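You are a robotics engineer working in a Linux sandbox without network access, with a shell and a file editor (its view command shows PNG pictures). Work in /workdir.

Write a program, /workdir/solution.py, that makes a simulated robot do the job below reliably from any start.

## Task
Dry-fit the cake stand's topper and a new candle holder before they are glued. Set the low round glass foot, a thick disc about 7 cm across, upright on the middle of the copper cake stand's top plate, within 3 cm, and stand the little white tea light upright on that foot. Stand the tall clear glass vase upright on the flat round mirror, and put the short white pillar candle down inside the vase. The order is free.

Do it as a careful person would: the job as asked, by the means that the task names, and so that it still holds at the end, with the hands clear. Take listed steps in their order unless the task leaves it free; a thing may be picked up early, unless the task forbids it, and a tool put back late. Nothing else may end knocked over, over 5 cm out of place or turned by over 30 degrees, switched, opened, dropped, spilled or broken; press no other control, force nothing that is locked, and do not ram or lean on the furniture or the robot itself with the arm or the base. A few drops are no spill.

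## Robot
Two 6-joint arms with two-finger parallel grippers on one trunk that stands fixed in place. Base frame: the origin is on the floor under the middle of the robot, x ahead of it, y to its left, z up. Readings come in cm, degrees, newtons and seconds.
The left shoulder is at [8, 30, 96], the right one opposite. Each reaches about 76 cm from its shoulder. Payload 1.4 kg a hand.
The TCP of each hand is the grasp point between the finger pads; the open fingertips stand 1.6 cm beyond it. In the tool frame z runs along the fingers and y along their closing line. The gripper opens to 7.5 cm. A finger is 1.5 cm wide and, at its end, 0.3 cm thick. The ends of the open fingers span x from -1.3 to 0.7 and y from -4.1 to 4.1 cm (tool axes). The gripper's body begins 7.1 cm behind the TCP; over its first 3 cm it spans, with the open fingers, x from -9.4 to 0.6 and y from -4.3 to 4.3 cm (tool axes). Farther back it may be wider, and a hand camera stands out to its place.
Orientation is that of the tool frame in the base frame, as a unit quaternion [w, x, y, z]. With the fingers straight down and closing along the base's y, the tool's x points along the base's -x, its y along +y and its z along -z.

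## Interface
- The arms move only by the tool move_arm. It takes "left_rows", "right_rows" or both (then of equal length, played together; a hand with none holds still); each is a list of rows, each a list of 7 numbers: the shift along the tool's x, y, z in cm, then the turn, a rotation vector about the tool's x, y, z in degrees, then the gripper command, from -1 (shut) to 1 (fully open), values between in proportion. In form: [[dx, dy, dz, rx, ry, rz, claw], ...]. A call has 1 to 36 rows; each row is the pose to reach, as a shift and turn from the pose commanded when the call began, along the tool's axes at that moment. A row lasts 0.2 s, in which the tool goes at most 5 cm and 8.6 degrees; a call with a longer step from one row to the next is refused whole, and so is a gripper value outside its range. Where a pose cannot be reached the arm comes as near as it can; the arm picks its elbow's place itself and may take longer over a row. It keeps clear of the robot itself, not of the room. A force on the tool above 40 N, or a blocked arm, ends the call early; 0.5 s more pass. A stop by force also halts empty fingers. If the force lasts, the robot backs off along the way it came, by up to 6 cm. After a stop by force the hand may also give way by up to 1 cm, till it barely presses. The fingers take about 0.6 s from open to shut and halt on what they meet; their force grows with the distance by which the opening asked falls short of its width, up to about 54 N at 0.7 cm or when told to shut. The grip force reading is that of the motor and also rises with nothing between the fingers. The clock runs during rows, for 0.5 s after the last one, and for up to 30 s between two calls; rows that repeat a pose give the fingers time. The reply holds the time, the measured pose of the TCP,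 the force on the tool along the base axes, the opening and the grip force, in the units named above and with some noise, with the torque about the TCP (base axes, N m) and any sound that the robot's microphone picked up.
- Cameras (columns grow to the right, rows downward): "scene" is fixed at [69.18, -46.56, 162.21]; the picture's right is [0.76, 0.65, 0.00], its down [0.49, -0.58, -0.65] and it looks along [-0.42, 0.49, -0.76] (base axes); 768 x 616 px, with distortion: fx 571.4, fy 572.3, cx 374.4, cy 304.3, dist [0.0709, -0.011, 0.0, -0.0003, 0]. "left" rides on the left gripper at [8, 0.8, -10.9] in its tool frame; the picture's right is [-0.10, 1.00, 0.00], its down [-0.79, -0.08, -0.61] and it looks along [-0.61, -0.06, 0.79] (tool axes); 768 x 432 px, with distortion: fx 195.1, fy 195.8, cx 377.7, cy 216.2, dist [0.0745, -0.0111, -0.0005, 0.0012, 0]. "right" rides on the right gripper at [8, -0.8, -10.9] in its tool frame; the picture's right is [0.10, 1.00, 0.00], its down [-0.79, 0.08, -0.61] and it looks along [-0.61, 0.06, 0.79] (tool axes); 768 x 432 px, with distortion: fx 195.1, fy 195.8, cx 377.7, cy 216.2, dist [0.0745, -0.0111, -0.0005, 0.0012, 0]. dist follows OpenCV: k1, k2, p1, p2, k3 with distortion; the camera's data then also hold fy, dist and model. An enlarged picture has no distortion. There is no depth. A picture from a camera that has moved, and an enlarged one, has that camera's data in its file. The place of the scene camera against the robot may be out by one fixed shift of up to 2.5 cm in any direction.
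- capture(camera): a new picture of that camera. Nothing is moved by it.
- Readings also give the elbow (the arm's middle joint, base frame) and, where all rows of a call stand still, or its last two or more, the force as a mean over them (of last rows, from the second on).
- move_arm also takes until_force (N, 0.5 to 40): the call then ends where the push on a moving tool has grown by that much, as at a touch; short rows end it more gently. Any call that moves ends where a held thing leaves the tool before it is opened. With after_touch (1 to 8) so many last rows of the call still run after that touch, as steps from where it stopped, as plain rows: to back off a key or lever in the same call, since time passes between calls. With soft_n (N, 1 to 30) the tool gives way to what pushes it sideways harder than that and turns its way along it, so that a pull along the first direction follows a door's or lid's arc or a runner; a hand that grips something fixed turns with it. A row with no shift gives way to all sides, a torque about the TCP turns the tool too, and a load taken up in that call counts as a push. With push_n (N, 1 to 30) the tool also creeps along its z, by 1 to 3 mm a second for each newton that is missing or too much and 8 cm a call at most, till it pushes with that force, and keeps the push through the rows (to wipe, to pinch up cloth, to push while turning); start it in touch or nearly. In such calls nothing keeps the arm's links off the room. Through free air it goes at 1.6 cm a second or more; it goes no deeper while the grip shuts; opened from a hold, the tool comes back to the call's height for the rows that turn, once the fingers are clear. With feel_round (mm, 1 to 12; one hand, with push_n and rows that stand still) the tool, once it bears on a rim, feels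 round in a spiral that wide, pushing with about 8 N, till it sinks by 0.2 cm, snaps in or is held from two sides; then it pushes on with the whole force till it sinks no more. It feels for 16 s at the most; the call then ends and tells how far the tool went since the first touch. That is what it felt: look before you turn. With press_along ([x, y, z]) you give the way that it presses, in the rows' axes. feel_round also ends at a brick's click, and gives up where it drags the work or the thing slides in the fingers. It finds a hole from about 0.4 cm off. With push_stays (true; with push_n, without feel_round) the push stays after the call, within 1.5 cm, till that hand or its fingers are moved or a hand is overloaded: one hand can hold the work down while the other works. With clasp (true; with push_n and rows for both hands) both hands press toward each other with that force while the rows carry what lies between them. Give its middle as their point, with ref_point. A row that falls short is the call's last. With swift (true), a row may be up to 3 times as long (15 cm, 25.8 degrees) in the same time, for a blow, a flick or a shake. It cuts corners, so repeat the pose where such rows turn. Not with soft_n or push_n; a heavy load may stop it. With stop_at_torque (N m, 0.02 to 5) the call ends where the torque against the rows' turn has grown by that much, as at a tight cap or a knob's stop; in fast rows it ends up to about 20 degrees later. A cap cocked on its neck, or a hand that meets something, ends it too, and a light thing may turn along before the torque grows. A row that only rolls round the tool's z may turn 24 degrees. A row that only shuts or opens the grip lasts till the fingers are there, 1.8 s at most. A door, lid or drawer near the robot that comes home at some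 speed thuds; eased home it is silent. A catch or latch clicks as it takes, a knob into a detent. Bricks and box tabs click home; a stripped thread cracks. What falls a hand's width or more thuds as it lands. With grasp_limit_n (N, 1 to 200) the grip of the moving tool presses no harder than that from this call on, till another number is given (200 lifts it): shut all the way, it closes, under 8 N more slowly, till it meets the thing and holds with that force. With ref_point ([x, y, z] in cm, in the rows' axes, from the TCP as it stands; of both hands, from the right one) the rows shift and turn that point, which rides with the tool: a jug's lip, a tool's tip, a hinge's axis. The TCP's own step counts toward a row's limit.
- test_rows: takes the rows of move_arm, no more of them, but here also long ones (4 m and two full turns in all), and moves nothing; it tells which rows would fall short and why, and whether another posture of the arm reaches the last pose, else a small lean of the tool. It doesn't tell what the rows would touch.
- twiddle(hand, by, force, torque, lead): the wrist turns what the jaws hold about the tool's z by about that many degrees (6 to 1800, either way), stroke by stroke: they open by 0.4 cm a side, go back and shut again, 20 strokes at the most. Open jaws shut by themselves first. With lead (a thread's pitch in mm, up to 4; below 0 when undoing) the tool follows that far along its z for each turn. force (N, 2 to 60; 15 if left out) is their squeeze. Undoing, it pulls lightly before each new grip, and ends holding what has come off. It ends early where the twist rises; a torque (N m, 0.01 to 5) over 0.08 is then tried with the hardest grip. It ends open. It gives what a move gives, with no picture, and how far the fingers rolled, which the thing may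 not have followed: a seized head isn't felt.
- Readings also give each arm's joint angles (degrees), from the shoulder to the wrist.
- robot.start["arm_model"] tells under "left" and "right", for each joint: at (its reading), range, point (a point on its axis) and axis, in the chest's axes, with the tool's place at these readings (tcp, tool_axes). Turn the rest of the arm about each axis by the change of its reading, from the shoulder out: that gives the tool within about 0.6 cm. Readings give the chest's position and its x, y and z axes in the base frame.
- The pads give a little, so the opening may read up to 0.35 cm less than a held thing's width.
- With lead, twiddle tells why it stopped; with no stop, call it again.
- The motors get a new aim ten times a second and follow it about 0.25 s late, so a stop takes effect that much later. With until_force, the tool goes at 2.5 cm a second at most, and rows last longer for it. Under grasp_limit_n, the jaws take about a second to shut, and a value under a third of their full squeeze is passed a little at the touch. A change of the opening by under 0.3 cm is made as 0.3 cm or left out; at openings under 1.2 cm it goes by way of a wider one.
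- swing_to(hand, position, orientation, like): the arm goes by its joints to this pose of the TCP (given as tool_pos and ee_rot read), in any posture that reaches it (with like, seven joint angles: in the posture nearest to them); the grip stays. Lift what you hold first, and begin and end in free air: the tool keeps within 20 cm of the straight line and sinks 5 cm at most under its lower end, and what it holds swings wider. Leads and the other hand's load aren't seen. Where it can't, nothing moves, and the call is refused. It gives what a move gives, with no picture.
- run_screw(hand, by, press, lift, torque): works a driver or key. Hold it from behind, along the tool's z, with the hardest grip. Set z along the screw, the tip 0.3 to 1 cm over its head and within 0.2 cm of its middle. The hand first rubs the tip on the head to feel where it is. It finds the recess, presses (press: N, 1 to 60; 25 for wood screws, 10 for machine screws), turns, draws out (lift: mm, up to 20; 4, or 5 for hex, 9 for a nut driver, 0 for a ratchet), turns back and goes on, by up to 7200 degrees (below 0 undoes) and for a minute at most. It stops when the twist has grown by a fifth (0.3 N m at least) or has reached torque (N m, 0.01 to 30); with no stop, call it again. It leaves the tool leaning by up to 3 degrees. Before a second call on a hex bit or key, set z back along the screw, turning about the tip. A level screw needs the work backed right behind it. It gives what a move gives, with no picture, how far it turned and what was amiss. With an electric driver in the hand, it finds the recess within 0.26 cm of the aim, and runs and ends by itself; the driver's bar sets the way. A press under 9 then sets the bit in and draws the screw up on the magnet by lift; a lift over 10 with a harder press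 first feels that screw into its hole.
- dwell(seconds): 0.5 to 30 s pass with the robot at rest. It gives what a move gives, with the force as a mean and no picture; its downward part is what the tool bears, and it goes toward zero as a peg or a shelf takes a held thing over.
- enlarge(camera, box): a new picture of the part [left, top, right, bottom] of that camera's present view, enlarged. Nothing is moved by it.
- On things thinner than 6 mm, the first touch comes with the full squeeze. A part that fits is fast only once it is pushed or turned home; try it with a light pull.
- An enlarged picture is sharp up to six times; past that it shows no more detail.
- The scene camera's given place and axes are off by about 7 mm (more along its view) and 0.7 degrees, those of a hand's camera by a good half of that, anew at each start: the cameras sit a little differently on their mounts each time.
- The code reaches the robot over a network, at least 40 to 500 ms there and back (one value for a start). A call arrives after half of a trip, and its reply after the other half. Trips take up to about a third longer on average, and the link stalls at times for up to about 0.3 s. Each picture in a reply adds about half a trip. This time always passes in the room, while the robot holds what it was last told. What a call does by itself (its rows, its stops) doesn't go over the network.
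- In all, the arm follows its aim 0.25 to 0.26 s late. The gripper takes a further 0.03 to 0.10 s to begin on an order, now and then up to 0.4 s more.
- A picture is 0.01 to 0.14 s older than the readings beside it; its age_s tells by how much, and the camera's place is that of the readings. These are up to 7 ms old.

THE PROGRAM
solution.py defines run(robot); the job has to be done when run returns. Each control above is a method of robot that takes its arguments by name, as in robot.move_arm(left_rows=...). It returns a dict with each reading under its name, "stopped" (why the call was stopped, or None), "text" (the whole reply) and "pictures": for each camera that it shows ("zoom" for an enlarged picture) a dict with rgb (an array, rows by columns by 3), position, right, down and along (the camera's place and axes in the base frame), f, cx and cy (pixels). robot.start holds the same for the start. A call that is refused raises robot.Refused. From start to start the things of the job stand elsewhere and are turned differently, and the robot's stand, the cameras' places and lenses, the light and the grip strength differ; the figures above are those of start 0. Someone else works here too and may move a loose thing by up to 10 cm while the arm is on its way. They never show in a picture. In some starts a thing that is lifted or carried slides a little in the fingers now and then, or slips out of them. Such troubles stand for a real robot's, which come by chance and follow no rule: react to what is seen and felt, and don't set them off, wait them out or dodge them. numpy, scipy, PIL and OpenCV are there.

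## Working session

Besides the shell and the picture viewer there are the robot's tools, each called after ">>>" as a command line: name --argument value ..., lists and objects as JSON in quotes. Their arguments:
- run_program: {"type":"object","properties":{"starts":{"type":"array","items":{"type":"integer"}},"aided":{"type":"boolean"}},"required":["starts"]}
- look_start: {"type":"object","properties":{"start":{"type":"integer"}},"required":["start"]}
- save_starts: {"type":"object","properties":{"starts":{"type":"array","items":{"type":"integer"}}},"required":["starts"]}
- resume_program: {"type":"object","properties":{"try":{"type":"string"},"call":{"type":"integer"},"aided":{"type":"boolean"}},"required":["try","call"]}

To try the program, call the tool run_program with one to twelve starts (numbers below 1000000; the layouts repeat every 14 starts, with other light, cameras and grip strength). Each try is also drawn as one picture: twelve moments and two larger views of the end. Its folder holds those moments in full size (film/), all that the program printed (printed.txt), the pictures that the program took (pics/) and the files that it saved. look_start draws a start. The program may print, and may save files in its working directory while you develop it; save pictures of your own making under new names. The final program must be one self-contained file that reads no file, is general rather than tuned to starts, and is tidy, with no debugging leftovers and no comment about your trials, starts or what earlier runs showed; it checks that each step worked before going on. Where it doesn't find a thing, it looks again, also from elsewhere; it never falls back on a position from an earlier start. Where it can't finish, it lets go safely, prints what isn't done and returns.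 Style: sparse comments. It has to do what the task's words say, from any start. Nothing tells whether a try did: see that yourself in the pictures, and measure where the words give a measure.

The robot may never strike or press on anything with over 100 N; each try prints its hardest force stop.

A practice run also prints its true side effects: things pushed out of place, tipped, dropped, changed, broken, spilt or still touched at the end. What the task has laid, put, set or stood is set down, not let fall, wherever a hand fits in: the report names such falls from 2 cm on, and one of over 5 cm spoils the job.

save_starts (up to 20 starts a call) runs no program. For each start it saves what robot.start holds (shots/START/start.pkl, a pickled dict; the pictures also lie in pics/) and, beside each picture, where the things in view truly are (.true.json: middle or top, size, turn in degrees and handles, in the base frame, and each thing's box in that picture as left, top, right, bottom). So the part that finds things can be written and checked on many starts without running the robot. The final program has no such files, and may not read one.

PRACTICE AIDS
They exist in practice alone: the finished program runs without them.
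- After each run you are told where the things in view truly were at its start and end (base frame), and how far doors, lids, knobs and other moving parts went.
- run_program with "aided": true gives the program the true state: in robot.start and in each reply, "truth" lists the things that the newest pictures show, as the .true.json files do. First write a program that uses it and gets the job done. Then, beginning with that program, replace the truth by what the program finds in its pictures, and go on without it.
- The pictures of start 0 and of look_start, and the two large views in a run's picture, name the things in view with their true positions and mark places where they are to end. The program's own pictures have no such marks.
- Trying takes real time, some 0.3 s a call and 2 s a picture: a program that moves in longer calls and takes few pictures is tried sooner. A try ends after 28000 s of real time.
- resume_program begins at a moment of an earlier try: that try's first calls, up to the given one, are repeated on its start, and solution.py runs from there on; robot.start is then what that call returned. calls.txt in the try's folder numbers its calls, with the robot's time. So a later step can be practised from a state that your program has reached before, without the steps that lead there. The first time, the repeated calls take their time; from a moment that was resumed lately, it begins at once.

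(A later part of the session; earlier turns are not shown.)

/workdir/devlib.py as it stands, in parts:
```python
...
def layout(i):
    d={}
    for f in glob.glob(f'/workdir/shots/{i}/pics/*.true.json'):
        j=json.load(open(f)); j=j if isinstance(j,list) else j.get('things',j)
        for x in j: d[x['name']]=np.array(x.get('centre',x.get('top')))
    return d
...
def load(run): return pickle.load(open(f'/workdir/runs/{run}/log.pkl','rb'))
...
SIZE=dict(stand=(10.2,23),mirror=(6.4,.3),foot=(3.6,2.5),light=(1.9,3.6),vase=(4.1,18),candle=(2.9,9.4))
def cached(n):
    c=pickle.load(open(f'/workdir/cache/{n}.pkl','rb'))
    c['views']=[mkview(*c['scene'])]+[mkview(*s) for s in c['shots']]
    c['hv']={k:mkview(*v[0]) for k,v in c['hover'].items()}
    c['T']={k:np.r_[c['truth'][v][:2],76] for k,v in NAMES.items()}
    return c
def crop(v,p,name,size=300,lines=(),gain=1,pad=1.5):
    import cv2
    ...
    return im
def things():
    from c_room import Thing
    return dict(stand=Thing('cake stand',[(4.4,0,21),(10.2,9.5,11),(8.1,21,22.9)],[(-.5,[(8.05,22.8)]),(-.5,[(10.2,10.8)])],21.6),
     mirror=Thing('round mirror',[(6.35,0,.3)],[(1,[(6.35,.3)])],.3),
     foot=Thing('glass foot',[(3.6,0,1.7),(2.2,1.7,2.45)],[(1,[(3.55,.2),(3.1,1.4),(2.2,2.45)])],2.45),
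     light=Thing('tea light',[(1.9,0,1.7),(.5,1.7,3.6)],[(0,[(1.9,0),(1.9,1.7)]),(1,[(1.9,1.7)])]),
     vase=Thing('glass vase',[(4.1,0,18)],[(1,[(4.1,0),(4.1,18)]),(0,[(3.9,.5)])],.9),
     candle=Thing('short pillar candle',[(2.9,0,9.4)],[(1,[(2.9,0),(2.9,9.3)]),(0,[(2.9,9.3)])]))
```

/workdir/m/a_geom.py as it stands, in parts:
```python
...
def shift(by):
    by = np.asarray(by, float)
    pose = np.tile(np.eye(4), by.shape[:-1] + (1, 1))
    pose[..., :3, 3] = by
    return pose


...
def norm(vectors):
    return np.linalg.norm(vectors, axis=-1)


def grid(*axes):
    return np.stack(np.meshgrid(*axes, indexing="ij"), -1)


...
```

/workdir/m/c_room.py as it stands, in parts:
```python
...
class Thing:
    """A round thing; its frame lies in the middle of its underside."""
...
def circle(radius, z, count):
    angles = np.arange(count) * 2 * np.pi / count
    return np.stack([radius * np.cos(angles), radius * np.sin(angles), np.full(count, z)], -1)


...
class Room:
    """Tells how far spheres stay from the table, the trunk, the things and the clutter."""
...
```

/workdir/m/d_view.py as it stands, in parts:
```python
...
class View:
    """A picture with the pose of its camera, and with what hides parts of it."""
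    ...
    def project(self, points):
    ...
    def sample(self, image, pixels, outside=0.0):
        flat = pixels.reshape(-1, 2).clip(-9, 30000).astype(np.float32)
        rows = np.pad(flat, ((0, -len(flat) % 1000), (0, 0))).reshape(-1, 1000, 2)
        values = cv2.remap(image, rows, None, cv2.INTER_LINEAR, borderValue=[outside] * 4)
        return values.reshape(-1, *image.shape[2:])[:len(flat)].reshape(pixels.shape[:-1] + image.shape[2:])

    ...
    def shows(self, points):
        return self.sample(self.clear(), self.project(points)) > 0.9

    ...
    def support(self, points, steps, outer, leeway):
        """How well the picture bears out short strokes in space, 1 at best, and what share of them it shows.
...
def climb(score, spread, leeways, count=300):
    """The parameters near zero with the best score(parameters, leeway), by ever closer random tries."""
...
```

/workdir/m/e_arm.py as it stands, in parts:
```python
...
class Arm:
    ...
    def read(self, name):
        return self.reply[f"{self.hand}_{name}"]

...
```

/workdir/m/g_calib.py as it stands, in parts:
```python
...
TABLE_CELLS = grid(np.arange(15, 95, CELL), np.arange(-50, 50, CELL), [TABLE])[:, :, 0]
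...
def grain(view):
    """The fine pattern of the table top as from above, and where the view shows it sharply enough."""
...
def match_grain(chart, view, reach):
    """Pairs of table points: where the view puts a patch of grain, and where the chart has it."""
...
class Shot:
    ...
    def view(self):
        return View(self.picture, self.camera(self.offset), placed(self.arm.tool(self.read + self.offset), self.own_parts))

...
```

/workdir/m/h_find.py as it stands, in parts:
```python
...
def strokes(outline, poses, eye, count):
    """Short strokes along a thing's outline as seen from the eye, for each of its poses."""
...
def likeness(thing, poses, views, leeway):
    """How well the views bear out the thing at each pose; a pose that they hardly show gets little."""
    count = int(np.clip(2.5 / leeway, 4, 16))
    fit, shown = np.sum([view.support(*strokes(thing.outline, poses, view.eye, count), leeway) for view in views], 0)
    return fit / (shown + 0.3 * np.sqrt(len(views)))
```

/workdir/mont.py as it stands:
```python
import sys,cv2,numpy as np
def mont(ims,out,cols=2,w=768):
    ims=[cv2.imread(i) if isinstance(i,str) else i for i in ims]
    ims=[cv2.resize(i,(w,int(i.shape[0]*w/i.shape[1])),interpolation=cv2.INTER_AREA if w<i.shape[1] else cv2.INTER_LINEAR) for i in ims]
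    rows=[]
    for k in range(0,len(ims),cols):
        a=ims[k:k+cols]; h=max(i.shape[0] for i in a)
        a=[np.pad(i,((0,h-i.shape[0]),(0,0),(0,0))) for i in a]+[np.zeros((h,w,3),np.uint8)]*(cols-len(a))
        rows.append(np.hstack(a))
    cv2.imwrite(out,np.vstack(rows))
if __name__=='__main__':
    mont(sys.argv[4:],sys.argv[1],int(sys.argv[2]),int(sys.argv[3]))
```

```bash
cd /workdir && cat >> devlib.py <<'E'
def gauged(n,p):
    x=pickle.load(open('/workdir/cache/gauge.pkl','rb'))[n]
    return np.r_[(p[:2]-[45,0])@np.array([[1,x[2]],[-x[2],1]])+[45,0]+x[:2],76]
E
cat > t.py <<'E'
from devlib import *
from h_find import *
T=things()
R={'stand':(np.arange(1,11.5,.1),np.arange(0,25,.1)),'vase':(np.arange(3,5,.05),np.arange(-1,19.5,.05)),'candle':(np.arange(1.5,3.6,.05),np.arange(-.5,10.5,.05)),'light':(np.arange(1.2,2.4,.025),np.arange(-.5,3,.025)),'foot':(np.arange(1.5,4.2,.04),np.arange(-.5,3.2,.04)),'mirror':(np.arange(5.8,7,.025),np.arange(-.5,1.2,.025))}
acc={k:np.zeros((5,len(v[1]),len(v[0]))) for k,v in R.items()}
for n in (3,4,5,7,9,10,13):
    c=cached(n)
    for name,th in T.items():
        p=gauged(n,c['T'][name]); rs,zs=R[name]; g=grid(zs,rs).reshape(-1,2)
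        vs=c['views']+([c['hv'][name]] if name in c['hv'] and c['hover'][name][2] and norm(c['hover'][name][1][:2]-c['T'][name][:2])<.5 and name!='stand' else [])
        for v in vs:
            if not v.shows(p+[0,0,SIZE[name][1]*.8]): continue
            az=np.arctan2(*(v.eye-p)[1::-1])
            for k,a0 in enumerate((0,np.pi)):
                a=az+a0+np.linspace(-1.4,1.4,14); P=p+np.stack([g[:,1:]*np.cos(a),g[:,1:]*np.sin(a),g[:,:1]+0*a],-1); S=np.stack([-np.sin(a),np.cos(a),0*a],-1)*.3+0*P
                l=.1 if name=='stand' else .07
                f0,sh=v.support(P,S,0,l); f1,_=v.support(P,S,1,l)
                acc[name][k]+=f0.reshape(len(zs),-1); acc[name][2+k]+=(f1-f0).reshape(len(zs),-1); acc[name][4]+=sh.reshape(len(zs),-1)/2
pickle.dump((R,acc),open('cache/rings.pkl','wb'))
for name,a in acc.items():
    rs,zs=R[name]; m=a[:4]/a[4]
    for lab,f in (('near',m[0]),('far',m[1]),('both',(m[0]+m[1])/2),('grey near',m[2]),('grey far',m[3]),('grey',(m[2]+m[3])/2),('red',-(m[2]+m[3])/2)):
        pk=np.argwhere((f==ndimage.maximum_filter(f,9))); pk=pk[np.argsort(-f[tuple(pk.T)])][:5]
        print(name,lab,' '.join(f'({rs[j]:.2f},{zs[i]:.2f}):{f[i,j]:.2f}' for i,j in pk if f[i,j]>.04))
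E
time python3 t.py
```

```text
stand near (1.80,11.70):0.16 (2.00,13.70):0.12 (7.90,22.60):0.11 (2.00,9.60):0.09 (7.80,10.90):0.08
stand far (7.70,23.00):0.19 (9.60,11.20):0.11 (7.80,10.80):0.07 (4.90,21.80):0.06 (5.50,23.60):0.05
stand both (7.90,22.90):0.12 (1.90,11.80):0.09 (9.70,11.20):0.08 (2.10,13.80):0.08 (7.80,10.80):0.07
stand grey near (1.90,13.60):0.27 (2.40,10.80):0.27 (7.00,22.70):0.22 (7.50,22.30):0.20 (2.00,11.40):0.19
stand grey far (7.90,11.40):0.14 (9.90,10.30):0.11 (6.90,11.20):0.09 (1.30,17.10):0.08 (1.00,7.60):0.08
stand grey (2.10,13.80):0.14 (2.20,10.60):0.14 (7.00,22.70):0.13 (8.30,11.10):0.12 (7.60,22.40):0.12
stand red (2.20,11.00):0.18 (7.80,23.10):0.17 (1.80,11.70):0.14 (9.00,11.30):0.12 (7.50,22.10):0.11
vase near (4.05,0.00):0.15 (4.20,1.25):0.08 (3.80,17.85):0.08 (4.10,18.15):0.07 (3.40,-0.75):0.06
vase far (3.60,0.45):0.18 (3.95,18.15):0.06 (4.15,17.80):0.05
vase both (4.05,-0.05):0.16 (3.45,0.60):0.10 (4.05,18.10):0.06 (4.75,-0.80):0.05
vase grey near (3.70,0.80):0.23 (4.00,0.20):0.19 (3.95,17.90):0.13 (4.10,18.65):0.06
vase grey far (4.10,18.05):0.18 (4.25,0.55):0.14 (3.45,1.20):0.11 (3.60,18.40):0.09 (4.15,-0.75):0.07
vase grey (3.75,0.90):0.16 (4.25,0.50):0.14 (4.05,18.05):0.13 (3.20,0.20):0.08 (3.80,-0.20):0.07
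vase red (3.75,0.30):0.20 (3.75,17.95):0.13 (4.25,-0.15):0.09 (3.15,0.85):0.09 (3.65,1.50):0.08
candle near (2.90,9.05):0.27 (3.30,0.30):0.11 (3.20,-0.00):0.11 (2.90,0.90):0.07 (2.30,0.15):0.06
candle far (2.80,9.15):0.25 (1.85,8.70):0.23 (2.25,9.10):0.11 (3.05,7.45):0.04
candle both (2.90,9.05):0.25 (2.10,8.40):0.13 (2.85,-0.30):0.07 (2.30,9.05):0.06 (3.35,0.35):0.06
candle grey near (2.95,0.45):0.25 (2.95,9.20):0.24 (2.00,9.15):0.08 (1.65,7.90):0.06 (3.00,1.75):0.05
candle grey far (2.85,9.10):0.35 (1.95,8.65):0.28 (3.05,-0.20):0.04
candle grey (2.85,9.10):0.29 (1.85,8.80):0.15 (2.20,8.40):0.13 (2.95,0.45):0.13 (2.35,9.55):0.12
candle red (2.35,9.00):0.33 (2.90,8.40):0.11 (2.90,9.70):0.09 (3.25,-0.00):0.07 (2.30,0.25):0.06
light near (1.87,1.80):0.19 (1.57,1.40):0.12 (2.15,0.35):0.10 (1.45,0.55):0.06 (1.80,0.18):0.05
light far (1.57,1.83):0.23 (1.87,1.75):0.14 (2.15,2.05):0.07 (1.35,2.95):0.05 (2.35,0.98):0.04
light both (1.87,1.78):0.16 (1.62,1.73):0.15 (2.05,2.25):0.07 (2.17,0.43):0.06
light grey near (1.95,1.90):0.21 (1.87,0.43):0.17 (1.52,1.38):0.11 (1.45,0.00):0.09 (1.25,-0.42):0.08
light grey far (1.95,1.83):0.34 (1.60,1.80):0.28 (1.97,0.90):0.10
light grey (1.95,1.83):0.27 (1.60,1.78):0.17 (1.92,0.60):0.10 (1.22,-0.47):0.05
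light red (2.22,1.83):0.17 (1.37,1.70):0.10 (1.72,1.90):0.07 (1.97,0.23):0.07 (1.95,2.43):0.05
foot near (3.62,0.06):0.12 (2.10,2.54):0.09 (2.10,2.06):0.07 (2.62,1.78):0.07 (3.26,1.14):0.05
foot far (3.62,0.06):0.13 (2.70,1.90):0.11 (2.02,2.58):0.06 (2.70,1.02):0.04
foot both (3.62,0.06):0.12 (2.70,1.90):0.09 (2.06,2.54):0.07 (2.34,2.34):0.05 (3.34,-0.34):0.04
foot grey near (3.62,0.30):0.25 (1.90,2.34):0.16 (2.30,2.74):0.15 (2.54,1.62):0.13 (3.14,2.42):0.08
foot grey far (2.14,2.46):0.31 (2.98,1.78):0.30 (2.90,-0.02):0.11 (2.46,0.34):0.11
foot grey (2.10,2.54):0.22 (2.82,1.94):0.18 (3.66,0.38):0.16 (1.58,2.02):0.08 (2.58,0.26):0.07
foot red (2.10,2.06):0.26 (3.30,0.14):0.19 (2.78,1.34):0.13 (1.70,2.50):0.11 (1.78,1.62):0.09
mirror near (6.25,0.28):0.11 (6.48,-0.02):0.09
mirror far (6.35,0.30):0.26
mirror both (6.30,0.38):0.18 (6.48,0.10):0.16
mirror grey near (6.35,0.25):0.51 (5.95,-0.50):0.10 (5.85,0.33):0.06
mirror grey far (6.30,0.55):0.39
mirror grey (6.40,0.38):0.43 (6.08,0.90):0.14 (6.78,-0.32):0.07 (5.95,-0.50):0.06 (6.18,-0.27):0.06
mirror red (6.10,0.25):0.31 (6.73,0.43):0.22 (6.38,1.03):0.10 (6.45,-0.35):0.10
real	0m43.033s
user	0m41.817s
sys	0m1.826s
```

```bash
cd /workdir && python3 - <<'E'
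s=open('devlib.py').read()
a=s.index('def things'); b=s.index('def gauged')
s=s[:a]+'''def things():
    from c_room import Thing
    return dict(stand=Thing('cake stand',[(4.4,0,21),(10.2,9.5,11.4),(8.1,21,22.9)],[(-.3,[(7.9,22.9)]),(-.3,[(9.7,11.2)])],21.6),
     mirror=Thing('round mirror',[(6.35,0,.3)],[(1,[(6.35,.3)])],.3),
     foot=Thing('glass foot',[(3.6,0,1.7),(2.2,1.7,2.45)],[(1,[(3.6,.25),(2.95,1.8),(2.1,2.5)]),(0,[(3.62,.06)])],2.45),
     light=Thing('tea light',[(1.9,0,1.7),(.5,1.7,3.6)],[(.5,[(1.9,.2),(1.9,1.8)]),(1,[(1.9,1.8)]),(.5,[(1.6,1.8)])]),
     vase=Thing('glass vase',[(4.1,0,18)],[(1,[(4.1,.1),(4.1,18)]),(.5,[(3.7,.7)]),(0,[(4,18)])],.9),
     candle=Thing('short pillar candle',[(2.9,0,9.4)],[(1,[(2.9,.2),(2.9,9.1)]),(1,[(2.88,9.1)]),(.5,[(1.95,8.7)])]))
'''+s[b:]
open('devlib.py','w').write(s)
E
cat >> m/h_find.py <<'E'


def sightings(thing, views, places, count):
    """The best fits of the upright thing on a grid of places, as (likeness, place), the best first."""
    coarse = np.concatenate([likeness(thing, shift(part), views, 0.5)
                             for part in np.array_split(places.reshape(-1, 3), places.size // 6000 + 1)])
    coarse = coarse.reshape(places.shape[:2])
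    peaks = coarse == ndimage.maximum_filter(coarse, 5)
    found = []
    for place in places[peaks][np.argsort(-coarse[peaks])[:count]]:
        move = climb(lambda moves, leeway: likeness(thing, shift(place + moves @ [X, Y]), views, leeway),
                     np.full(2, 0.5), (0.25, 0.12), 25)
        place = place + move @ [X, Y]
        found.append((sum(likeness(thing, shift([place]), views, leeway)[0] for leeway in (0.25, 0.12)) / 2, place))
    return sorted(found, key=lambda sighting: -sighting[0])
E
cat > t.py <<'E'
from devlib import *
from h_find import *
import time
T=things()
for n in map(int,sys.argv[1:]):
    c=cached(n); txt=''; t0=time.time()
    for name,th in T.items():
        p=gauged(n,c['T'][name]); f=sightings(th,c['views'],grid(np.arange(22,80,.8),np.arange(-42,42,.8),[76])[:,:,0],6)
        good=[x for x in f if norm(x[1]-p)<1]; bad=[x for x in f if norm(x[1]-p)>2.5]
        txt+=f' | {name[0]} '+(f'{good[0][0]:.2f} e{norm(good[0][1]-p):.2f}' if good else 'MISS')+(f' /{bad[0][0]:.2f}@{bad[0][1][0]:.0f},{bad[0][1][1]:.0f}' if bad else '')
    print(n,txt,'%.0fs'%(time.time()-t0),flush=True)
E
export OMP_NUM_THREADS=1; (python3 t.py 0 1 2 3 4 5 6 > o1 & python3 t.py 7 8 9 10 11 12 13 > o2; wait); cat o1 o2
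```

```text
0  | s 0.13 e0.62 /0.04@74,-27 | m 0.67 e0.17 /0.14@75,-2 | f 0.29 e0.18 /0.11@70,21 | l 0.35 e0.18 /0.16@75,-2 | v 0.24 e0.14 /0.07@70,21 | c 0.47 e0.21 /0.07@62,3 13s
1  | s 0.15 e0.47 /0.03@28,22 | m 0.62 e0.14 /0.12@73,-4 | f 0.28 e0.08 /0.13@76,-3 | l 0.37 e0.10 /0.15@77,-3 | v 0.24 e0.04 /0.06@64,-7 | c 0.39 e0.15 /0.06@59,4 14s
2  | s 0.13 e0.54 /0.03@69,18 | m 0.68 e0.16 /0.14@79,-26 | f 0.40 e0.13 /0.11@76,-2 | l 0.39 e0.23 /0.12@79,9 | v 0.24 e0.16 /0.06@70,21 | c 0.36 e0.26 /0.06@72,19 13s
3  | s 0.15 e0.44 /0.05@30,30 | m 0.68 e0.05 /0.16@70,-15 | f 0.25 e0.01 /0.13@75,-1 | l 0.37 e0.09 /0.19@74,-2 | v 0.26 e0.06 /0.07@58,3 | c 0.52 e0.09 /0.09@52,-28 13s
4  | s 0.16 e0.04 /0.06@24,10 | m 0.73 e0.03 /0.15@67,-19 | f 0.32 e0.01 /0.14@73,-5 | l 0.36 e0.06 /0.13@76,6 | v 0.27 e0.02 /0.06@67,18 | c 0.53 e0.08 /0.09@77,38 12s
5  | s 0.16 e0.34 /0.07@23,9 | m 0.69 e0.03 /0.13@77,-6 | f 0.25 e0.14 /0.14@78,-5 | l 0.36 e0.08 /0.17@77,-6 | v 0.25 e0.15 /0.06@73,18 | c 0.51 e0.08 /0.08@66,-3 12s
6  | s 0.14 e0.35 /0.03@59,38 | m 0.69 e0.16 /0.16@75,-1 | f 0.33 e0.03 /0.14@76,-1 | l 0.40 e0.12 /0.17@75,-2 | v 0.24 e0.17 /0.05@75,-4 | c 0.41 e0.17 /0.07@57,-23 11s
7  | s 0.17 e0.06 /0.06@28,36 | m 0.66 e0.01 /0.13@61,-3 | f 0.27 e0.07 /0.11@77,31 | l 0.39 e0.03 /0.11@76,-21 | v 0.29 e0.14 /0.07@71,36 | c 0.47 e0.08 /0.11@76,31 14s
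8  | s 0.13 e0.44 /0.04@73,37 | m 0.80 e0.08 /0.17@77,-4 | f 0.26 e0.12 /0.13@79,-4 | l 0.38 e0.11 /0.19@78,-4 | v 0.24 e0.17 /0.07@79,-41 | c 0.44 e0.07 /0.10@61,-25 12s
9  | s 0.17 e0.10 /0.03@29,30 | m 0.71 e0.03 /0.16@71,-5 | f 0.29 e0.07 /0.16@73,-5 | l 0.36 e0.07 /0.16@72,-5 | v 0.24 e0.10 /0.06@67,17 | c 0.53 e0.04 /0.09@75,-4 11s
10  | s 0.16 e0.20 /0.03@63,-42 | m 0.71 e0.09 /0.16@72,-5 | f MISS /0.15@76,-3 | l 0.40 e0.03 /0.16@74,-4 | v 0.23 e0.10 /0.06@32,20 | c 0.44 e0.03 /0.08@55,-30 12s
11  | s 0.13 e0.54 /0.03@71,26 | m 0.77 e0.13 /0.15@75,-29 | f 0.30 e0.08 /0.15@72,-5 | l 0.40 e0.12 /0.15@71,-6 | v 0.25 e0.17 /0.06@43,-35 | c 0.52 e0.15 /0.07@74,-4 13s
12  | s 0.15 e0.47 /0.02@26,39 | m 0.72 e0.08 /0.15@70,-15 | f 0.30 e0.05 /0.14@76,-2 | l 0.36 e0.11 /0.19@75,-3 | v 0.25 e0.10 /0.04@74,-1 | c 0.51 e0.14 /0.08@63,-1 13s
13  | s 0.17 e0.14 /0.03@72,-35 | m 0.75 e0.03 /0.17@77,-6 | f 0.28 e0.07 /0.15@78,-5 | l 0.34 e0.03 /0.22@77,-6 | v 0.27 e0.09 /0.06@64,3 | c 0.49 e0.03 /0.11@54,-24 11s
```

```bash
cd /workdir && cat > t.py <<'E'
from devlib import *
from h_find import *
from mont import mont
T=things(); n=10; c=cached(n); p=gauged(n,c['T']['foot']); th=T['foot']
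for l in (.5,.25,.12):
    print(l,likeness(th,shift([p]),c['views'],l),[np.ravel(v.support(*strokes(th.outline,shift([p]),v.eye,8),l)) for v in c['views']])
ims=[crop(v,p,'foot',180,gain=2) for v in c['views']]
q=np.array([76,-3,76.])
ims+=[crop(v,q,'foot',180,gain=2,pad=4) for v in c['views']]
mont(ims,'v/a.png',9,180)
for s in sightings(th,c['views'],grid(np.arange(22,80,.8),np.arange(-42,42,.8),[76])[:,:,0],14): print(s)
E
python3 t.py
```

```text
0.5 [0.24] [array([0.52, 1.  ]), array([-0.04,  0.33]), array([0.17, 1.  ]), array([0.28, 1.  ]), array([0.34, 0.84]), array([0.03, 1.  ]), array([0.16, 1.  ]), array([0.33, 1.  ]), array([0.44, 1.  ])]
0.25 [0.27] [array([0.6, 1. ]), array([-0.02,  0.33]), array([0.22, 1.  ]), array([0.33, 1.  ]), array([0.34, 0.84]), array([-0.05,  1.  ]), array([0.18, 1.  ]), array([0.32, 1.  ]), array([0.51, 1.  ])]
0.12 [0.22] [array([0.63, 1.  ]), array([0.  , 0.33]), array([0.1, 1. ]), array([0.23, 1.  ]), array([0.26, 0.84]), array([-0.04,  1.  ]), array([0.13, 1.  ]), array([0.21, 1.  ]), array([0.4, 1. ])]
(np.float64(0.24600382618776273), array([63.98, 10.11, 76.  ]))
(np.float64(0.14640124994240977), array([75.85, -2.6 , 76.  ]))
(np.float64(0.11591004781058911), array([68.54, -4.5 , 76.  ]))
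(np.float64(0.11361137323712735), array([70.7 ,  2.89, 76.  ]))
(np.float64(0.09237867345157655), array([69.61, 19.95, 76.  ]))
(np.float64(0.08940798816692175), array([67.86, -0.2 , 76.  ]))
(np.float64(0.08872770530469981), array([31.77, 20.71, 76.  ]))
(np.float64(0.08636751235077716), array([ 51.95, -39.04,  76.  ]))
(np.float64(0.08374949407915222), array([ 53.76, -31.65,  76.  ]))
(np.float64(0.08129849731835415), array([ 52.72, -41.63,  76.  ]))
(np.float64(0.07652243258254271), array([73.38, -5.93, 76.  ]))
(np.float64(0.0738523616313799), array([ 58.32, -36.74,  76.  ]))
(np.float64(0.0646690135027613), array([ 57.2 , -19.73,  76.  ]))
(np.float64(0.05564658530591118), array([24.78,  9.25, 76.  ]))
```

View /workdir/v/a.png

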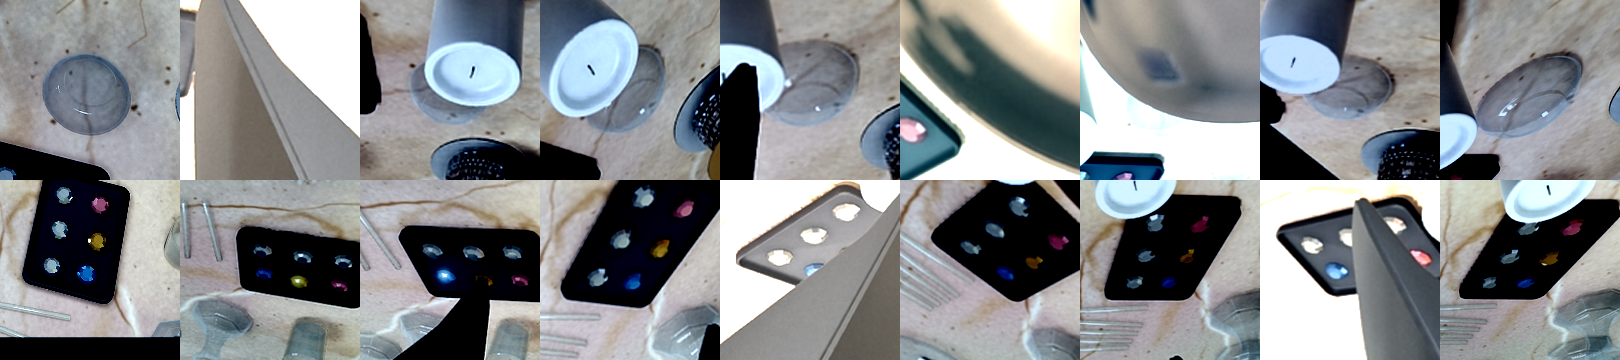

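```bash
cd /workdir && cat > t.py <<'E'
from devlib import *
from h_find import *
from mont import mont
CELLS=grid(np.arange(28,75),np.arange(-35,20),[76]).reshape(-1,3)
def foreign(view):
    light=view.light(); cells=CELLS[view.shows(CELLS)]
    odd=light-np.median(view.sample(light,view.project(cells)),0)
    s=0.006*view.focal[0]
    bright,red,yellow=np.moveaxis(cv2.GaussianBlur(odd,(0,0),s)@np.float32([[.33,1,0],[.34,-1,1],[.33,0,-1]]),-1,0)
    g=odd[...,1]; rough=np.sqrt(cv2.GaussianBlur((g-cv2.GaussianBlur(g,(0,0),s))**2,(0,0),s))
    return np.dstack([bright<-.65,(red>.13)|(yellow>.16),rough>.085])
ims=[]
for n,ks in ((1,(0,3)),(8,(0,7)),(4,(0,2))):
    c=cached(n)
    for k in ks:
        v=c['views'][k]; f=foreign(v); ims+=[cv2.resize(v.rgb[...,::-1],(420,330),interpolation=cv2.INTER_AREA),cv2.resize(f[...,::-1].astype(np.uint8)*255,(420,330),interpolation=cv2.INTER_AREA)]; print(v.size,v.focal)
mont(ims,'v/a.png',4,420)
E
python3 t.py
```

```text
[2150 1122] [1846.4 1846.4]
[1443  633] [396.6 396.6]
[1478 1090] [1315.1 1315.1]
[1442  665] [396.6 396.6]
[2151 1086] [2000.9 2000.9]
[1479  688] [486. 486.]
```

View /workdir/v/a.png

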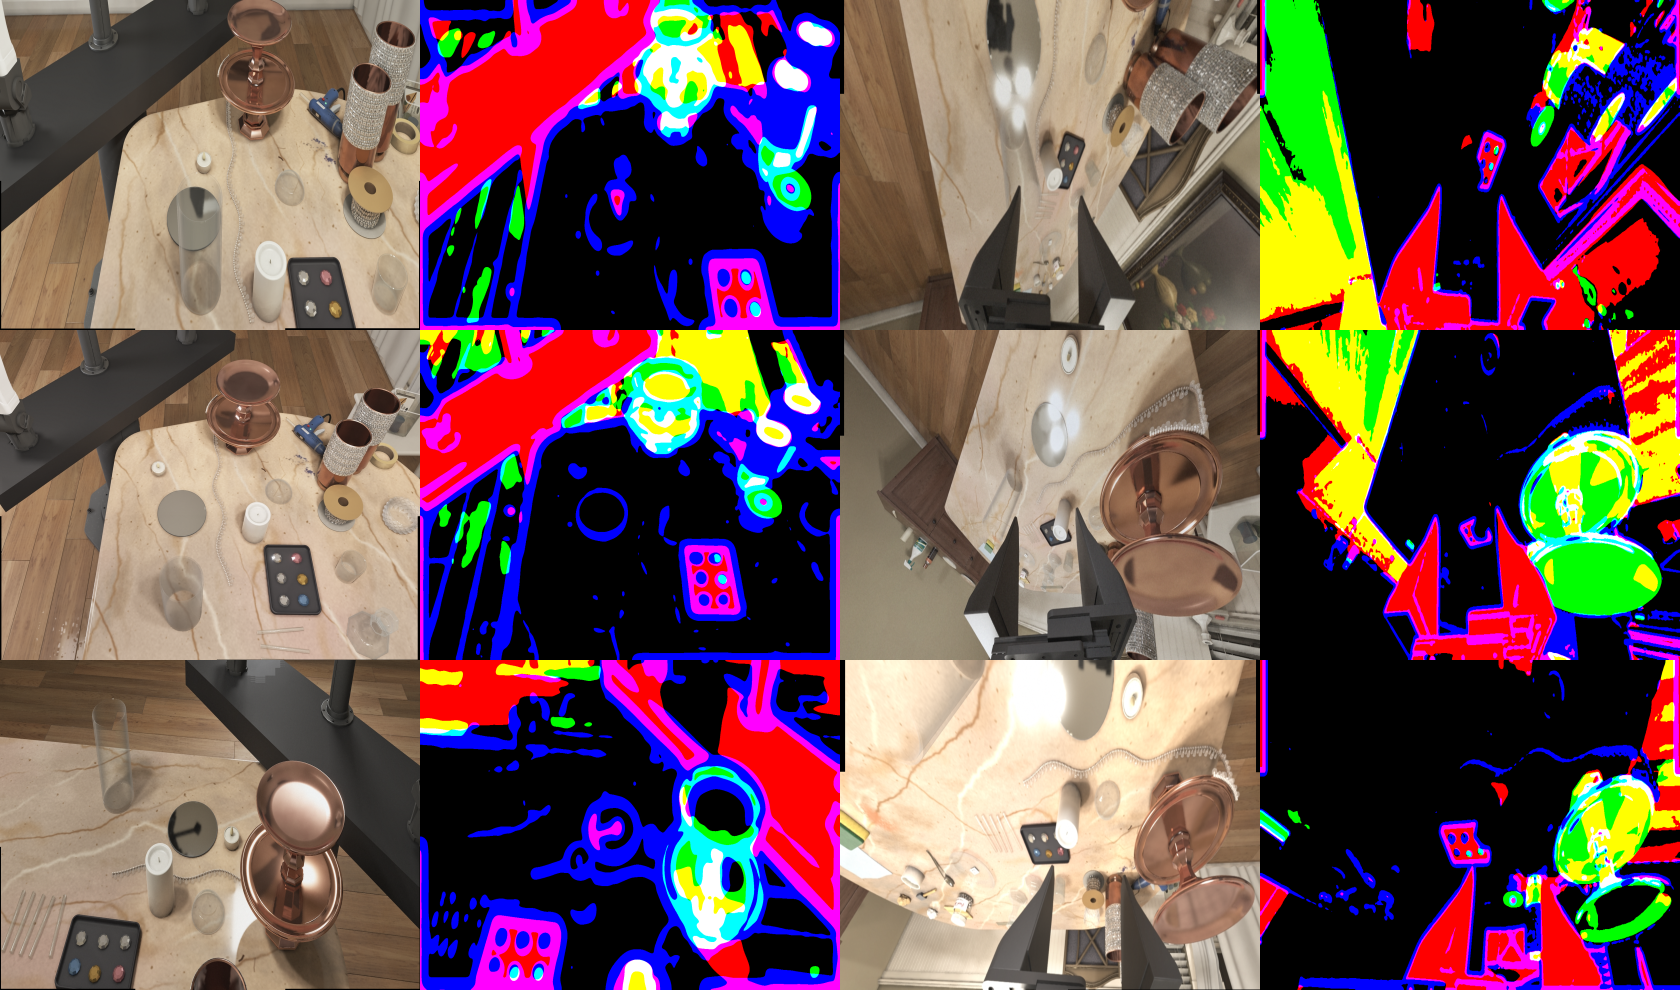

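```bash
cd /workdir && cat > m/i_clutter.py <<'E'
from h_find import *
# ---------------------------------------------------------------- what else stands on the table

def unlike_table(view):
    """1 where a picture is much darker, redder, greyer or rougher than the table top."""
    cells = TABLE_CELLS[100:480:8, 120:560:8]
    odd = view.light() - np.median(view.sample(view.light(), view.project(cells[view.shows(cells)])), 0)
    smooth = cv2.GaussianBlur(odd, (0, 0), 2.5)
    rough = np.sqrt(cv2.GaussianBlur((odd - smooth)[..., 1] ** 2, (0, 0), 2.5))
    bright, red, warm = np.moveaxis(smooth @ np.float32([[0.3, 1, 1], [0.4, -1, 0], [0.3, 0, -1]]), -1, 0)
    return np.float32((bright < -0.65) | (red > 0.13) | (warm > 0.25) | (rough > 0.07) | (warm < -0.17) & (bright < -0.1))


def clutter(views, things):
    """The cells of the room that no view sees through, where they stand on the table and are none of the things."""
    cells = grid(*map(np.arange, Room.SHAPE)) + Room.CORNER + 0.5 * Z
    shown, bare = np.zeros((2, *Room.SHAPE))
    for view in views:
        shows = view.shows(cells)
        shown += shows
        bare += shows * (1 - view.sample(unlike_table(view), view.project(cells)))
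    taken = bare <= 0.22 * shown
    labels = ndimage.label(ndimage.binary_opening(~taken[..., 0], iterations=2))[0]
    top = np.argwhere(labels == np.bincount(labels[labels > 0]).argmax())
    taken[..., 0] &= cv2.fillConvexPoly(np.zeros(Room.SHAPE[:2]), cv2.convexHull(top[:, ::-1].astype(np.int32)), 1) > 0
    for thing in things:
        taken[norm(cells[..., 0, :2] - thing.place[:2]) < thing.radius + 1.5] = False
    return np.logical_and.accumulate(taken, 2)
E
cat > t.py <<'E'
from devlib import *
from i_clutter import *
from mont import mont
import time
ims=[]
for n in map(int,sys.argv[1:]):
    c=cached(n); T=things(); t0=time.time()
    for k,t in T.items(): t.pose=shift(gauged(n,c['T'][k]))
    H=clutter(c['views'],T.values()).sum(2); im=cv2.applyColorMap(np.uint8(np.clip(H*8+40*(H>0),0,255)),cv2.COLORMAP_TURBO); im[H==0]=0; im=cv2.resize(im,None,fx=4,fy=4,interpolation=cv2.INTER_NEAREST); S=T['stand'].place
    px=lambda p: (int((p[1]+60.5)*4),int((p[0]-9.5)*4))
    for t in T.values(): cv2.circle(im,px(t.place),int(t.radius*4),(128,128,128),1)
    for dx,dy,r in ((26.1,7.8,4.3),(26.7,16.8,4.3),(32.2,1.1,4.7)): cv2.circle(im,px(S+[dx,dy,0]),int(r*4),(255,255,255),1)
    ims.append(im); print(n,'%.1f'%(time.time()-t0),[H[int(S[0]+dx-10+.5),int(S[1]+dy+60.5)] for dx,dy in ((26.1,7.8),(26.7,16.8),(32.2,1.1))])
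mont(ims,'v/a.png',3,520)
E
python3 t.py 0 1 3 4 5 7 8 10 12
```

```text
0 0.9 [np.int64(25), np.int64(0), np.int64(8)]
1 0.8 [np.int64(7), np.int64(25), np.int64(7)]
3 0.8 [np.int64(24), np.int64(0), np.int64(8)]
4 0.7 [np.int64(24), np.int64(0), np.int64(8)]
5 0.8 [np.int64(26), np.int64(0), np.int64(8)]
7 0.8 [np.int64(24), np.int64(0), np.int64(8)]
8 0.8 [np.int64(0), np.int64(0), np.int64(8)]
10 0.8 [np.int64(23), np.int64(0), np.int64(8)]
12 0.8 [np.int64(24), np.int64(0), np.int64(8)]
```

View /workdir/v/a.png

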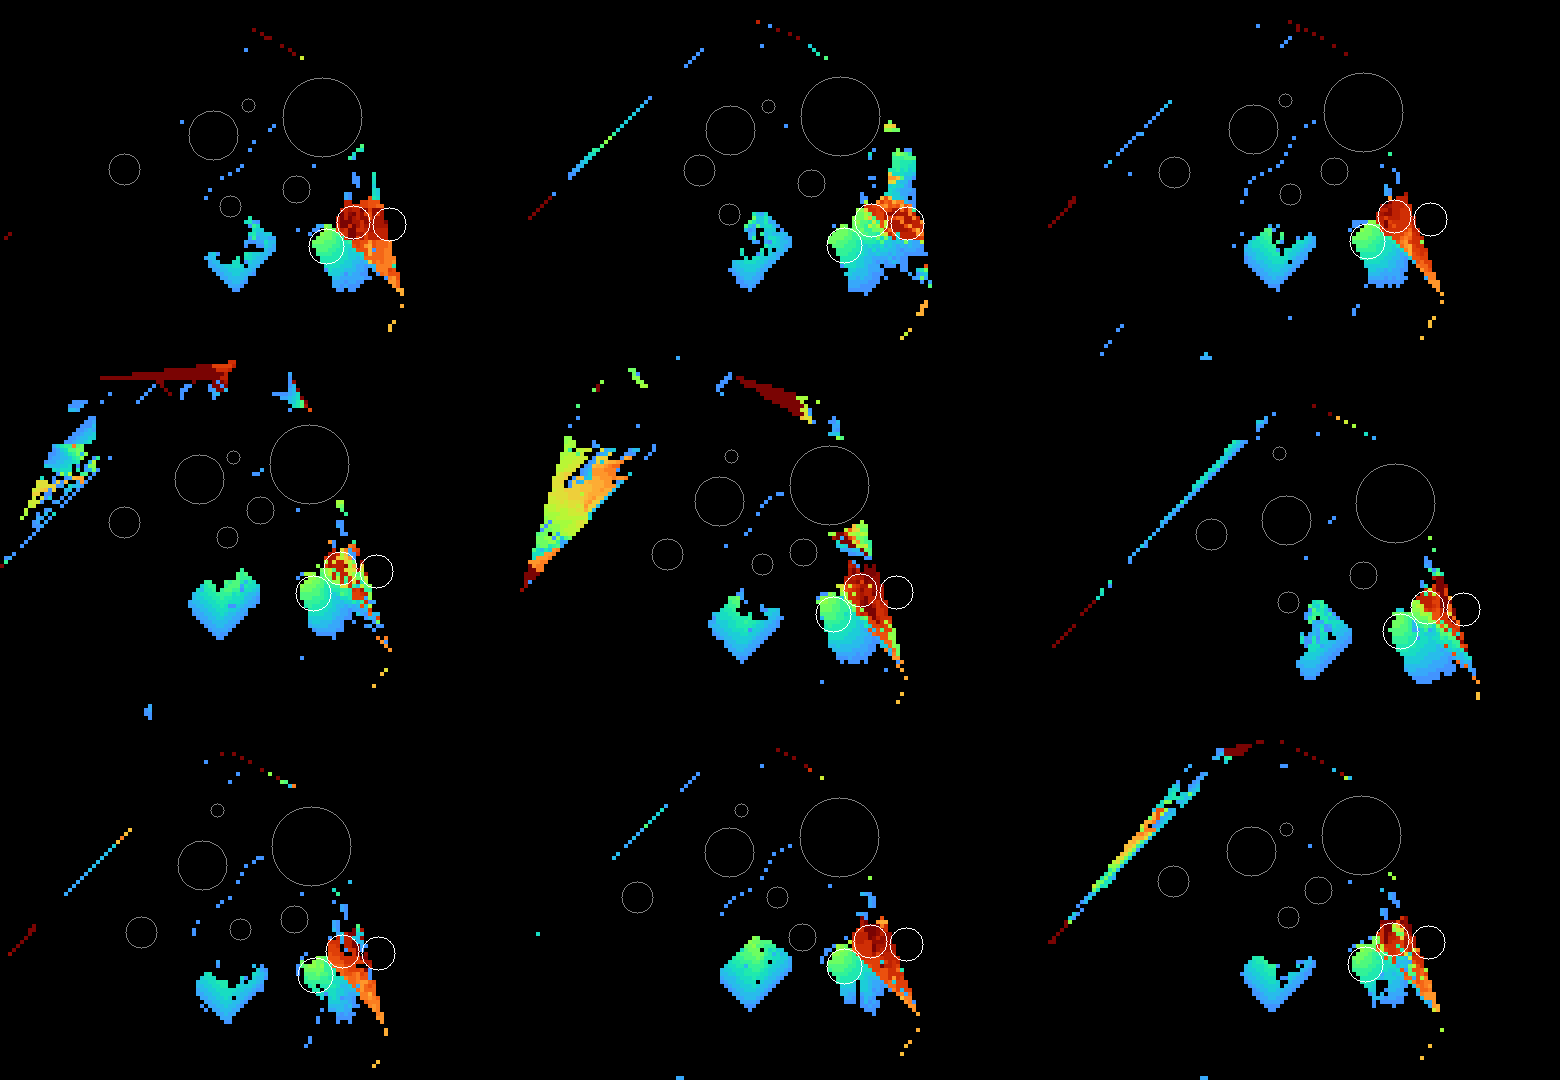

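```bash
cd /workdir && mv m/i_clutter.py src/ && cat >> devlib.py <<'E'
OTHERS=dict(short='short candle holder',tall='tall candle holder',spool='ribbon spool')
SIZE.update(short=(4.3,19.6),tall=(4.3,23.6),spool=(4.7,5.8))
def other(n,name):
    L=layout(n); L0=layout(0)
    return np.r_[(L0[OTHERS[name]]-L0['round mirror']+L['round mirror'])[:2],76]
E
cat > t.py <<'E'
from devlib import *
from h_find import *
from mont import mont
R={'short':(np.arange(1,5.5,.1),np.arange(0,21,.1)),'tall':(np.arange(1,5.5,.1),np.arange(0,25,.1)),'spool':(np.arange(.5,5.5,.1),np.arange(-.5,7,.1))}
acc={k:np.zeros((5,len(v[1]),len(v[0]))) for k,v in R.items()}; ims=[]
for n in (1,3,4,5,7,8,9,10,13):
    c=cached(n)
    if n in (4,8,5): ims+=[crop(v,gauged(n,other(n,'short')),'short',190,pad=9) for v in (c['views']+c['views'])[:9]]
    for name in R:
        p=gauged(n,other(n,name)); rs,zs=R[name]; g=grid(zs,rs).reshape(-1,2)
        for v in c['views']:
            if not v.shows(p+[0,0,SIZE[name][1]*.8]): continue
            az=np.arctan2(*(v.eye-p)[1::-1])
            for k,a0 in enumerate((0,np.pi)):
                a=az+a0+np.linspace(-1.4,1.4,14); P=p+np.stack([g[:,1:]*np.cos(a),g[:,1:]*np.sin(a),g[:,:1]+0*a],-1); S=np.stack([-np.sin(a),np.cos(a),0*a],-1)*.3+0*P
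                f0,sh=v.support(P,S,0,.2); f1,_=v.support(P,S,1,.2)
                acc[name][k]+=f0.reshape(len(zs),-1); acc[name][2+k]+=(f1-f0).reshape(len(zs),-1); acc[name][4]+=sh.reshape(len(zs),-1)/2
mont(ims,'v/a.png',9,190)
for name,a in acc.items():
    rs,zs=R[name]; m=a[:4]/a[4]
    for lab,f in (('near',m[0]),('far',m[1]),('both',(m[0]+m[1])/2),('grey near',m[2]),('grey far',m[3]),('grey',(m[2]+m[3])/2),('red',-(m[2]+m[3])/2)):
        pk=np.argwhere((f==ndimage.maximum_filter(f,9))); pk=pk[np.argsort(-f[tuple(pk.T)])][:4]
        print(name,lab,' '.join(f'({rs[j]:.2f},{zs[i]:.2f}):{f[i,j]:.2f}' for i,j in pk if f[i,j]>.04))
E
time python3 t.py
```

```text
short near (4.00,19.70):0.40 (4.20,8.90):0.25 (1.70,18.80):0.17 (4.20,17.70):0.17
short far (3.80,19.60):0.36 (1.10,17.90):0.09 (3.00,17.20):0.05 (5.20,20.80):0.05
short both (3.80,19.60):0.37 (4.20,8.90):0.13 (4.80,20.10):0.11 (5.40,18.90):0.09
short grey near (4.30,19.30):0.31 (4.20,16.60):0.28 (4.10,17.40):0.24 (3.10,0.70):0.24
short grey far (3.70,19.30):0.32 (2.10,19.80):0.21 (1.20,20.10):0.19 (3.90,20.40):0.13
short grey (4.00,19.20):0.26 (3.00,19.60):0.15 (4.20,16.60):0.14 (4.10,20.20):0.14
short red (4.00,19.60):0.41 (1.60,20.70):0.16 (4.10,16.10):0.15 (2.80,19.10):0.14
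tall near (4.10,23.60):0.35 (4.10,12.80):0.20 (4.10,21.60):0.17 (4.40,19.10):0.15
tall far (3.70,23.70):0.30 (2.00,24.20):0.16 (1.00,14.40):0.08 (1.00,22.40):0.08
tall both (4.00,23.60):0.31 (4.40,13.00):0.11 (4.40,19.10):0.09 (4.10,21.60):0.09
tall grey near (3.80,23.80):0.27 (4.00,21.30):0.21 (4.40,18.10):0.21 (4.20,20.60):0.20
tall grey far (3.60,23.40):0.28 (4.00,24.20):0.17 (1.30,22.40):0.15 (4.60,23.10):0.14
tall grey (4.10,24.10):0.19 (2.90,23.60):0.18 (4.00,23.20):0.17 (1.20,14.90):0.12
tall red (4.10,23.60):0.37 (3.30,24.00):0.16 (1.60,24.40):0.14 (1.00,22.80):0.12
spool near (1.30,5.80):0.48 (4.70,5.80):0.28 (4.70,-0.10):0.22 (0.50,6.90):0.18
spool far (1.20,5.80):0.50 (4.60,5.80):0.34 (0.50,4.70):0.16 (4.70,0.10):0.08
spool both (1.20,5.80):0.49 (4.70,5.80):0.31 (4.80,-0.00):0.15 (2.90,6.90):0.14
spool grey near (0.80,5.90):0.30 (4.80,0.30):0.28 (1.20,5.30):0.26 (0.50,6.80):0.17
spool grey far (0.80,5.70):0.39 (1.10,6.40):0.29 (4.20,5.10):0.13 (4.90,6.50):0.11
spool grey (0.60,5.80):0.33 (1.20,5.30):0.26 (1.20,6.30):0.24 (0.50,6.80):0.22
spool red (1.30,5.80):0.34 (0.50,6.30):0.31 (0.50,5.30):0.24 (4.70,5.60):0.21
real	0m18.707s
user	0m17.587s
sys	0m1.125s
```

View /workdir/v/a.png

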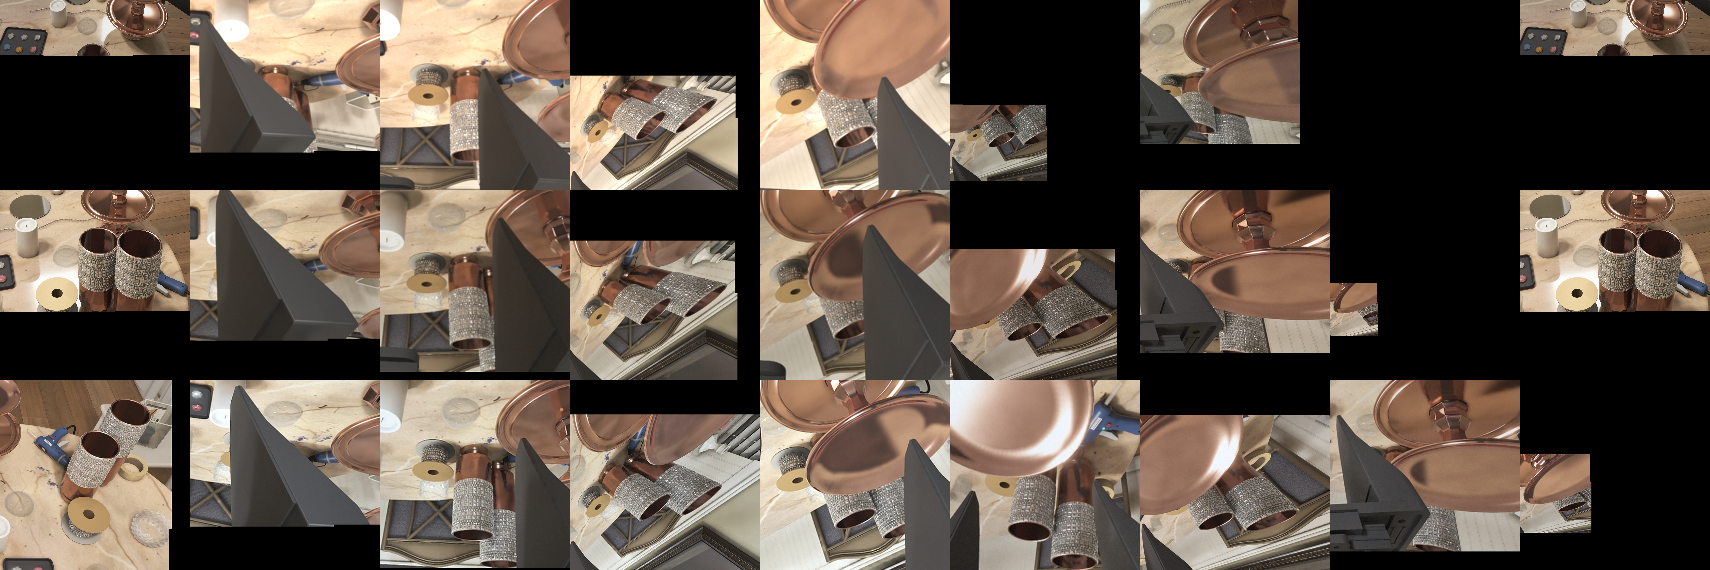

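```bash
cd /workdir && python3 - <<'E'
s=open('devlib.py').read()
s=s.replace("(.5,[(1.95,8.7)])]))","""(.5,[(1.95,8.7)])]),
     short=Thing('short holder',[(4.4,0,19.7)],[(-1,[(3.95,19.6)]),(.5,[(4.25,8.9),(4.25,19.5)])]),
     tall=Thing('tall holder',[(4.4,0,23.7)],[(-1,[(3.95,23.6)]),(.5,[(4.25,12.9),(4.25,23.5)])]),
     spool=Thing('spool',[(4.8,0,5.9)],[(-.5,[(4.7,5.8)]),(-.5,[(1.25,5.8)]),(.5,[(4.75,.1)])]))""")
s=s.replace("    return c\n","    for k in OTHERS: c['T'][k]=other(n,k)\n    return c\n",1)
open('devlib.py','w').write(s)
E
cat > t.py <<'E'
from devlib import *
from h_find import *
import time
T=things()
for n in map(int,sys.argv[1:]):
    c=cached(n); txt=''; t0=time.time()
    for name in OTHERS:
        th=T[name];p=gauged(n,c['T'][name]); f=sightings(th,c['views'],grid(np.arange(22,82,.8),np.arange(-42,50,.8),[76])[:,:,0],6)
        good=[x for x in f if norm(x[1]-p)<1.2]; bad=[x for x in f if norm(x[1]-p)>2.5]
        txt+=f' | {name[:2]} '+(f'{good[0][0]:.2f} e{norm(good[0][1]-p):.2f}' if good else 'MISS')+(f' /{bad[0][0]:.2f}@{bad[0][1][0]:.0f},{bad[0][1][1]:.0f}' if bad else '')
    G=[grain(v)[0] for v in c['views']]; txt+='  ||'
    for name,(hv,tr,good,pic,tool) in c['hover'].items():
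        v=View(pic,hv[1],hv[2]); txt+=f' {name[0]}{len(match_grain(G[0],v,10))}>{len(match_grain(2*G[0]+sum(G[1:]),v,10))}'
    print(n,txt,flush=True)
E
export OMP_NUM_THREADS=1; (python3 t.py 0 1 2 3 4 5 6 > o1 & python3 t.py 7 8 9 10 11 12 13 > o2; wait); cat o1 o2
```

```text
0  | sh 0.32 e0.28 /0.05@58,28 | ta 0.23 e0.50 /0.07@65,28 | sp 0.36 e0.37 /0.08@81,-21  || v149>280 m162>239 c93>142 f45>85 l110>121 s81>98
1  | sh 0.41 e0.16 /0.08@64,44 | ta 0.33 e0.34 /0.06@39,36 | sp 0.36 e0.11 /0.06@61,-0  || v115>292 m142>243 c0>0 f71>107 l85>96 s61>80
2  | sh 0.28 e0.37 /0.08@77,50 | ta 0.20 e0.47 /0.08@61,49 | sp 0.31 e0.38 /0.07@80,-21  || v194>242 m132>239 c79>119 f89>112 l62>87 s64>77
3  | sh 0.37 e0.11 /0.06@75,49 | ta 0.32 e0.18 /0.07@75,43 | sp 0.37 e0.16 /0.07@80,-21  || v67>252 m167>240 c68>130 f45>66 l96>114 s65>79
4  | sh 0.37 e0.09 /0.09@73,47 | ta 0.24 e0.15 /0.07@60,37 | sp 0.35 e0.05 /0.07@77,-25  || v186>235 m118>186 c74>157 f45>84 l80>104 s58>76
5  | sh 0.34 e0.11 /0.09@58,-24 | ta 0.26 e0.18 /0.07@58,-24 | sp 0.32 e0.17 /0.06@77,-8  || v9>16 m120>212 c6>8 l83>109 s64>76
6  | sh 0.36 e0.17 /0.06@65,44 | ta 0.28 e0.31 /0.06@62,46 | sp 0.31 e0.18 /0.07@81,-20  || v160>280 m161>245 c51>88 f51>53 l101>113 s76>81
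7  | sh 0.39 e0.16 /0.06@40,46 | ta 0.19 e0.33 /0.06@61,48 | sp 0.32 e0.11 /0.07@78,-14  || v136>269 m177>254 c0>6 f75>91 l56>68 s74>101
8  | sh 0.38 e0.33 /0.04@66,39 | ta 0.35 e0.44 /0.06@59,45 | sp 0.30 e0.33 /0.07@78,-7  || v70>180 m195>262 c76>101 f78>86 l100>111 s74>92
9  | sh 0.39 e0.06 /0.08@54,-31 | ta 0.28 e0.08 /0.05@22,28 | sp 0.39 e0.12 /0.05@52,-30  || v118>218 m182>249 c87>142 f30>51 l74>95 s93>93
10  | sh 0.34 e0.05 /0.08@64,39 | ta 0.26 e0.14 /0.07@54,-31 | sp 0.34 e0.13 /0.06@80,-22  || v148>252 m177>238 c88>134 f36>52 l86>102 s65>70
11  | sh 0.39 e0.24 /0.06@70,35 | ta 0.28 e0.45 /0.08@71,44 | sp 0.36 e0.30 /0.06@48,-29  || v156>269 m198>241 c109>170 f41>58 l84>108 s80>105
12  | sh 0.39 e0.16 /0.05@60,3 | ta 0.24 e0.48 /0.06@76,44 | sp 0.37 e0.28 /0.08@80,-21  || v112>276 m171>245 c74>156 f38>51 l109>124 s77>84
13  | sh 0.33 e0.02 /0.09@67,36 | ta 0.24 e0.38 /0.06@40,40 | sp 0.31 e0.20 /0.07@77,-9  || v119>271 m128>238 c0>0 f38>23 l79>109 s71>73
```

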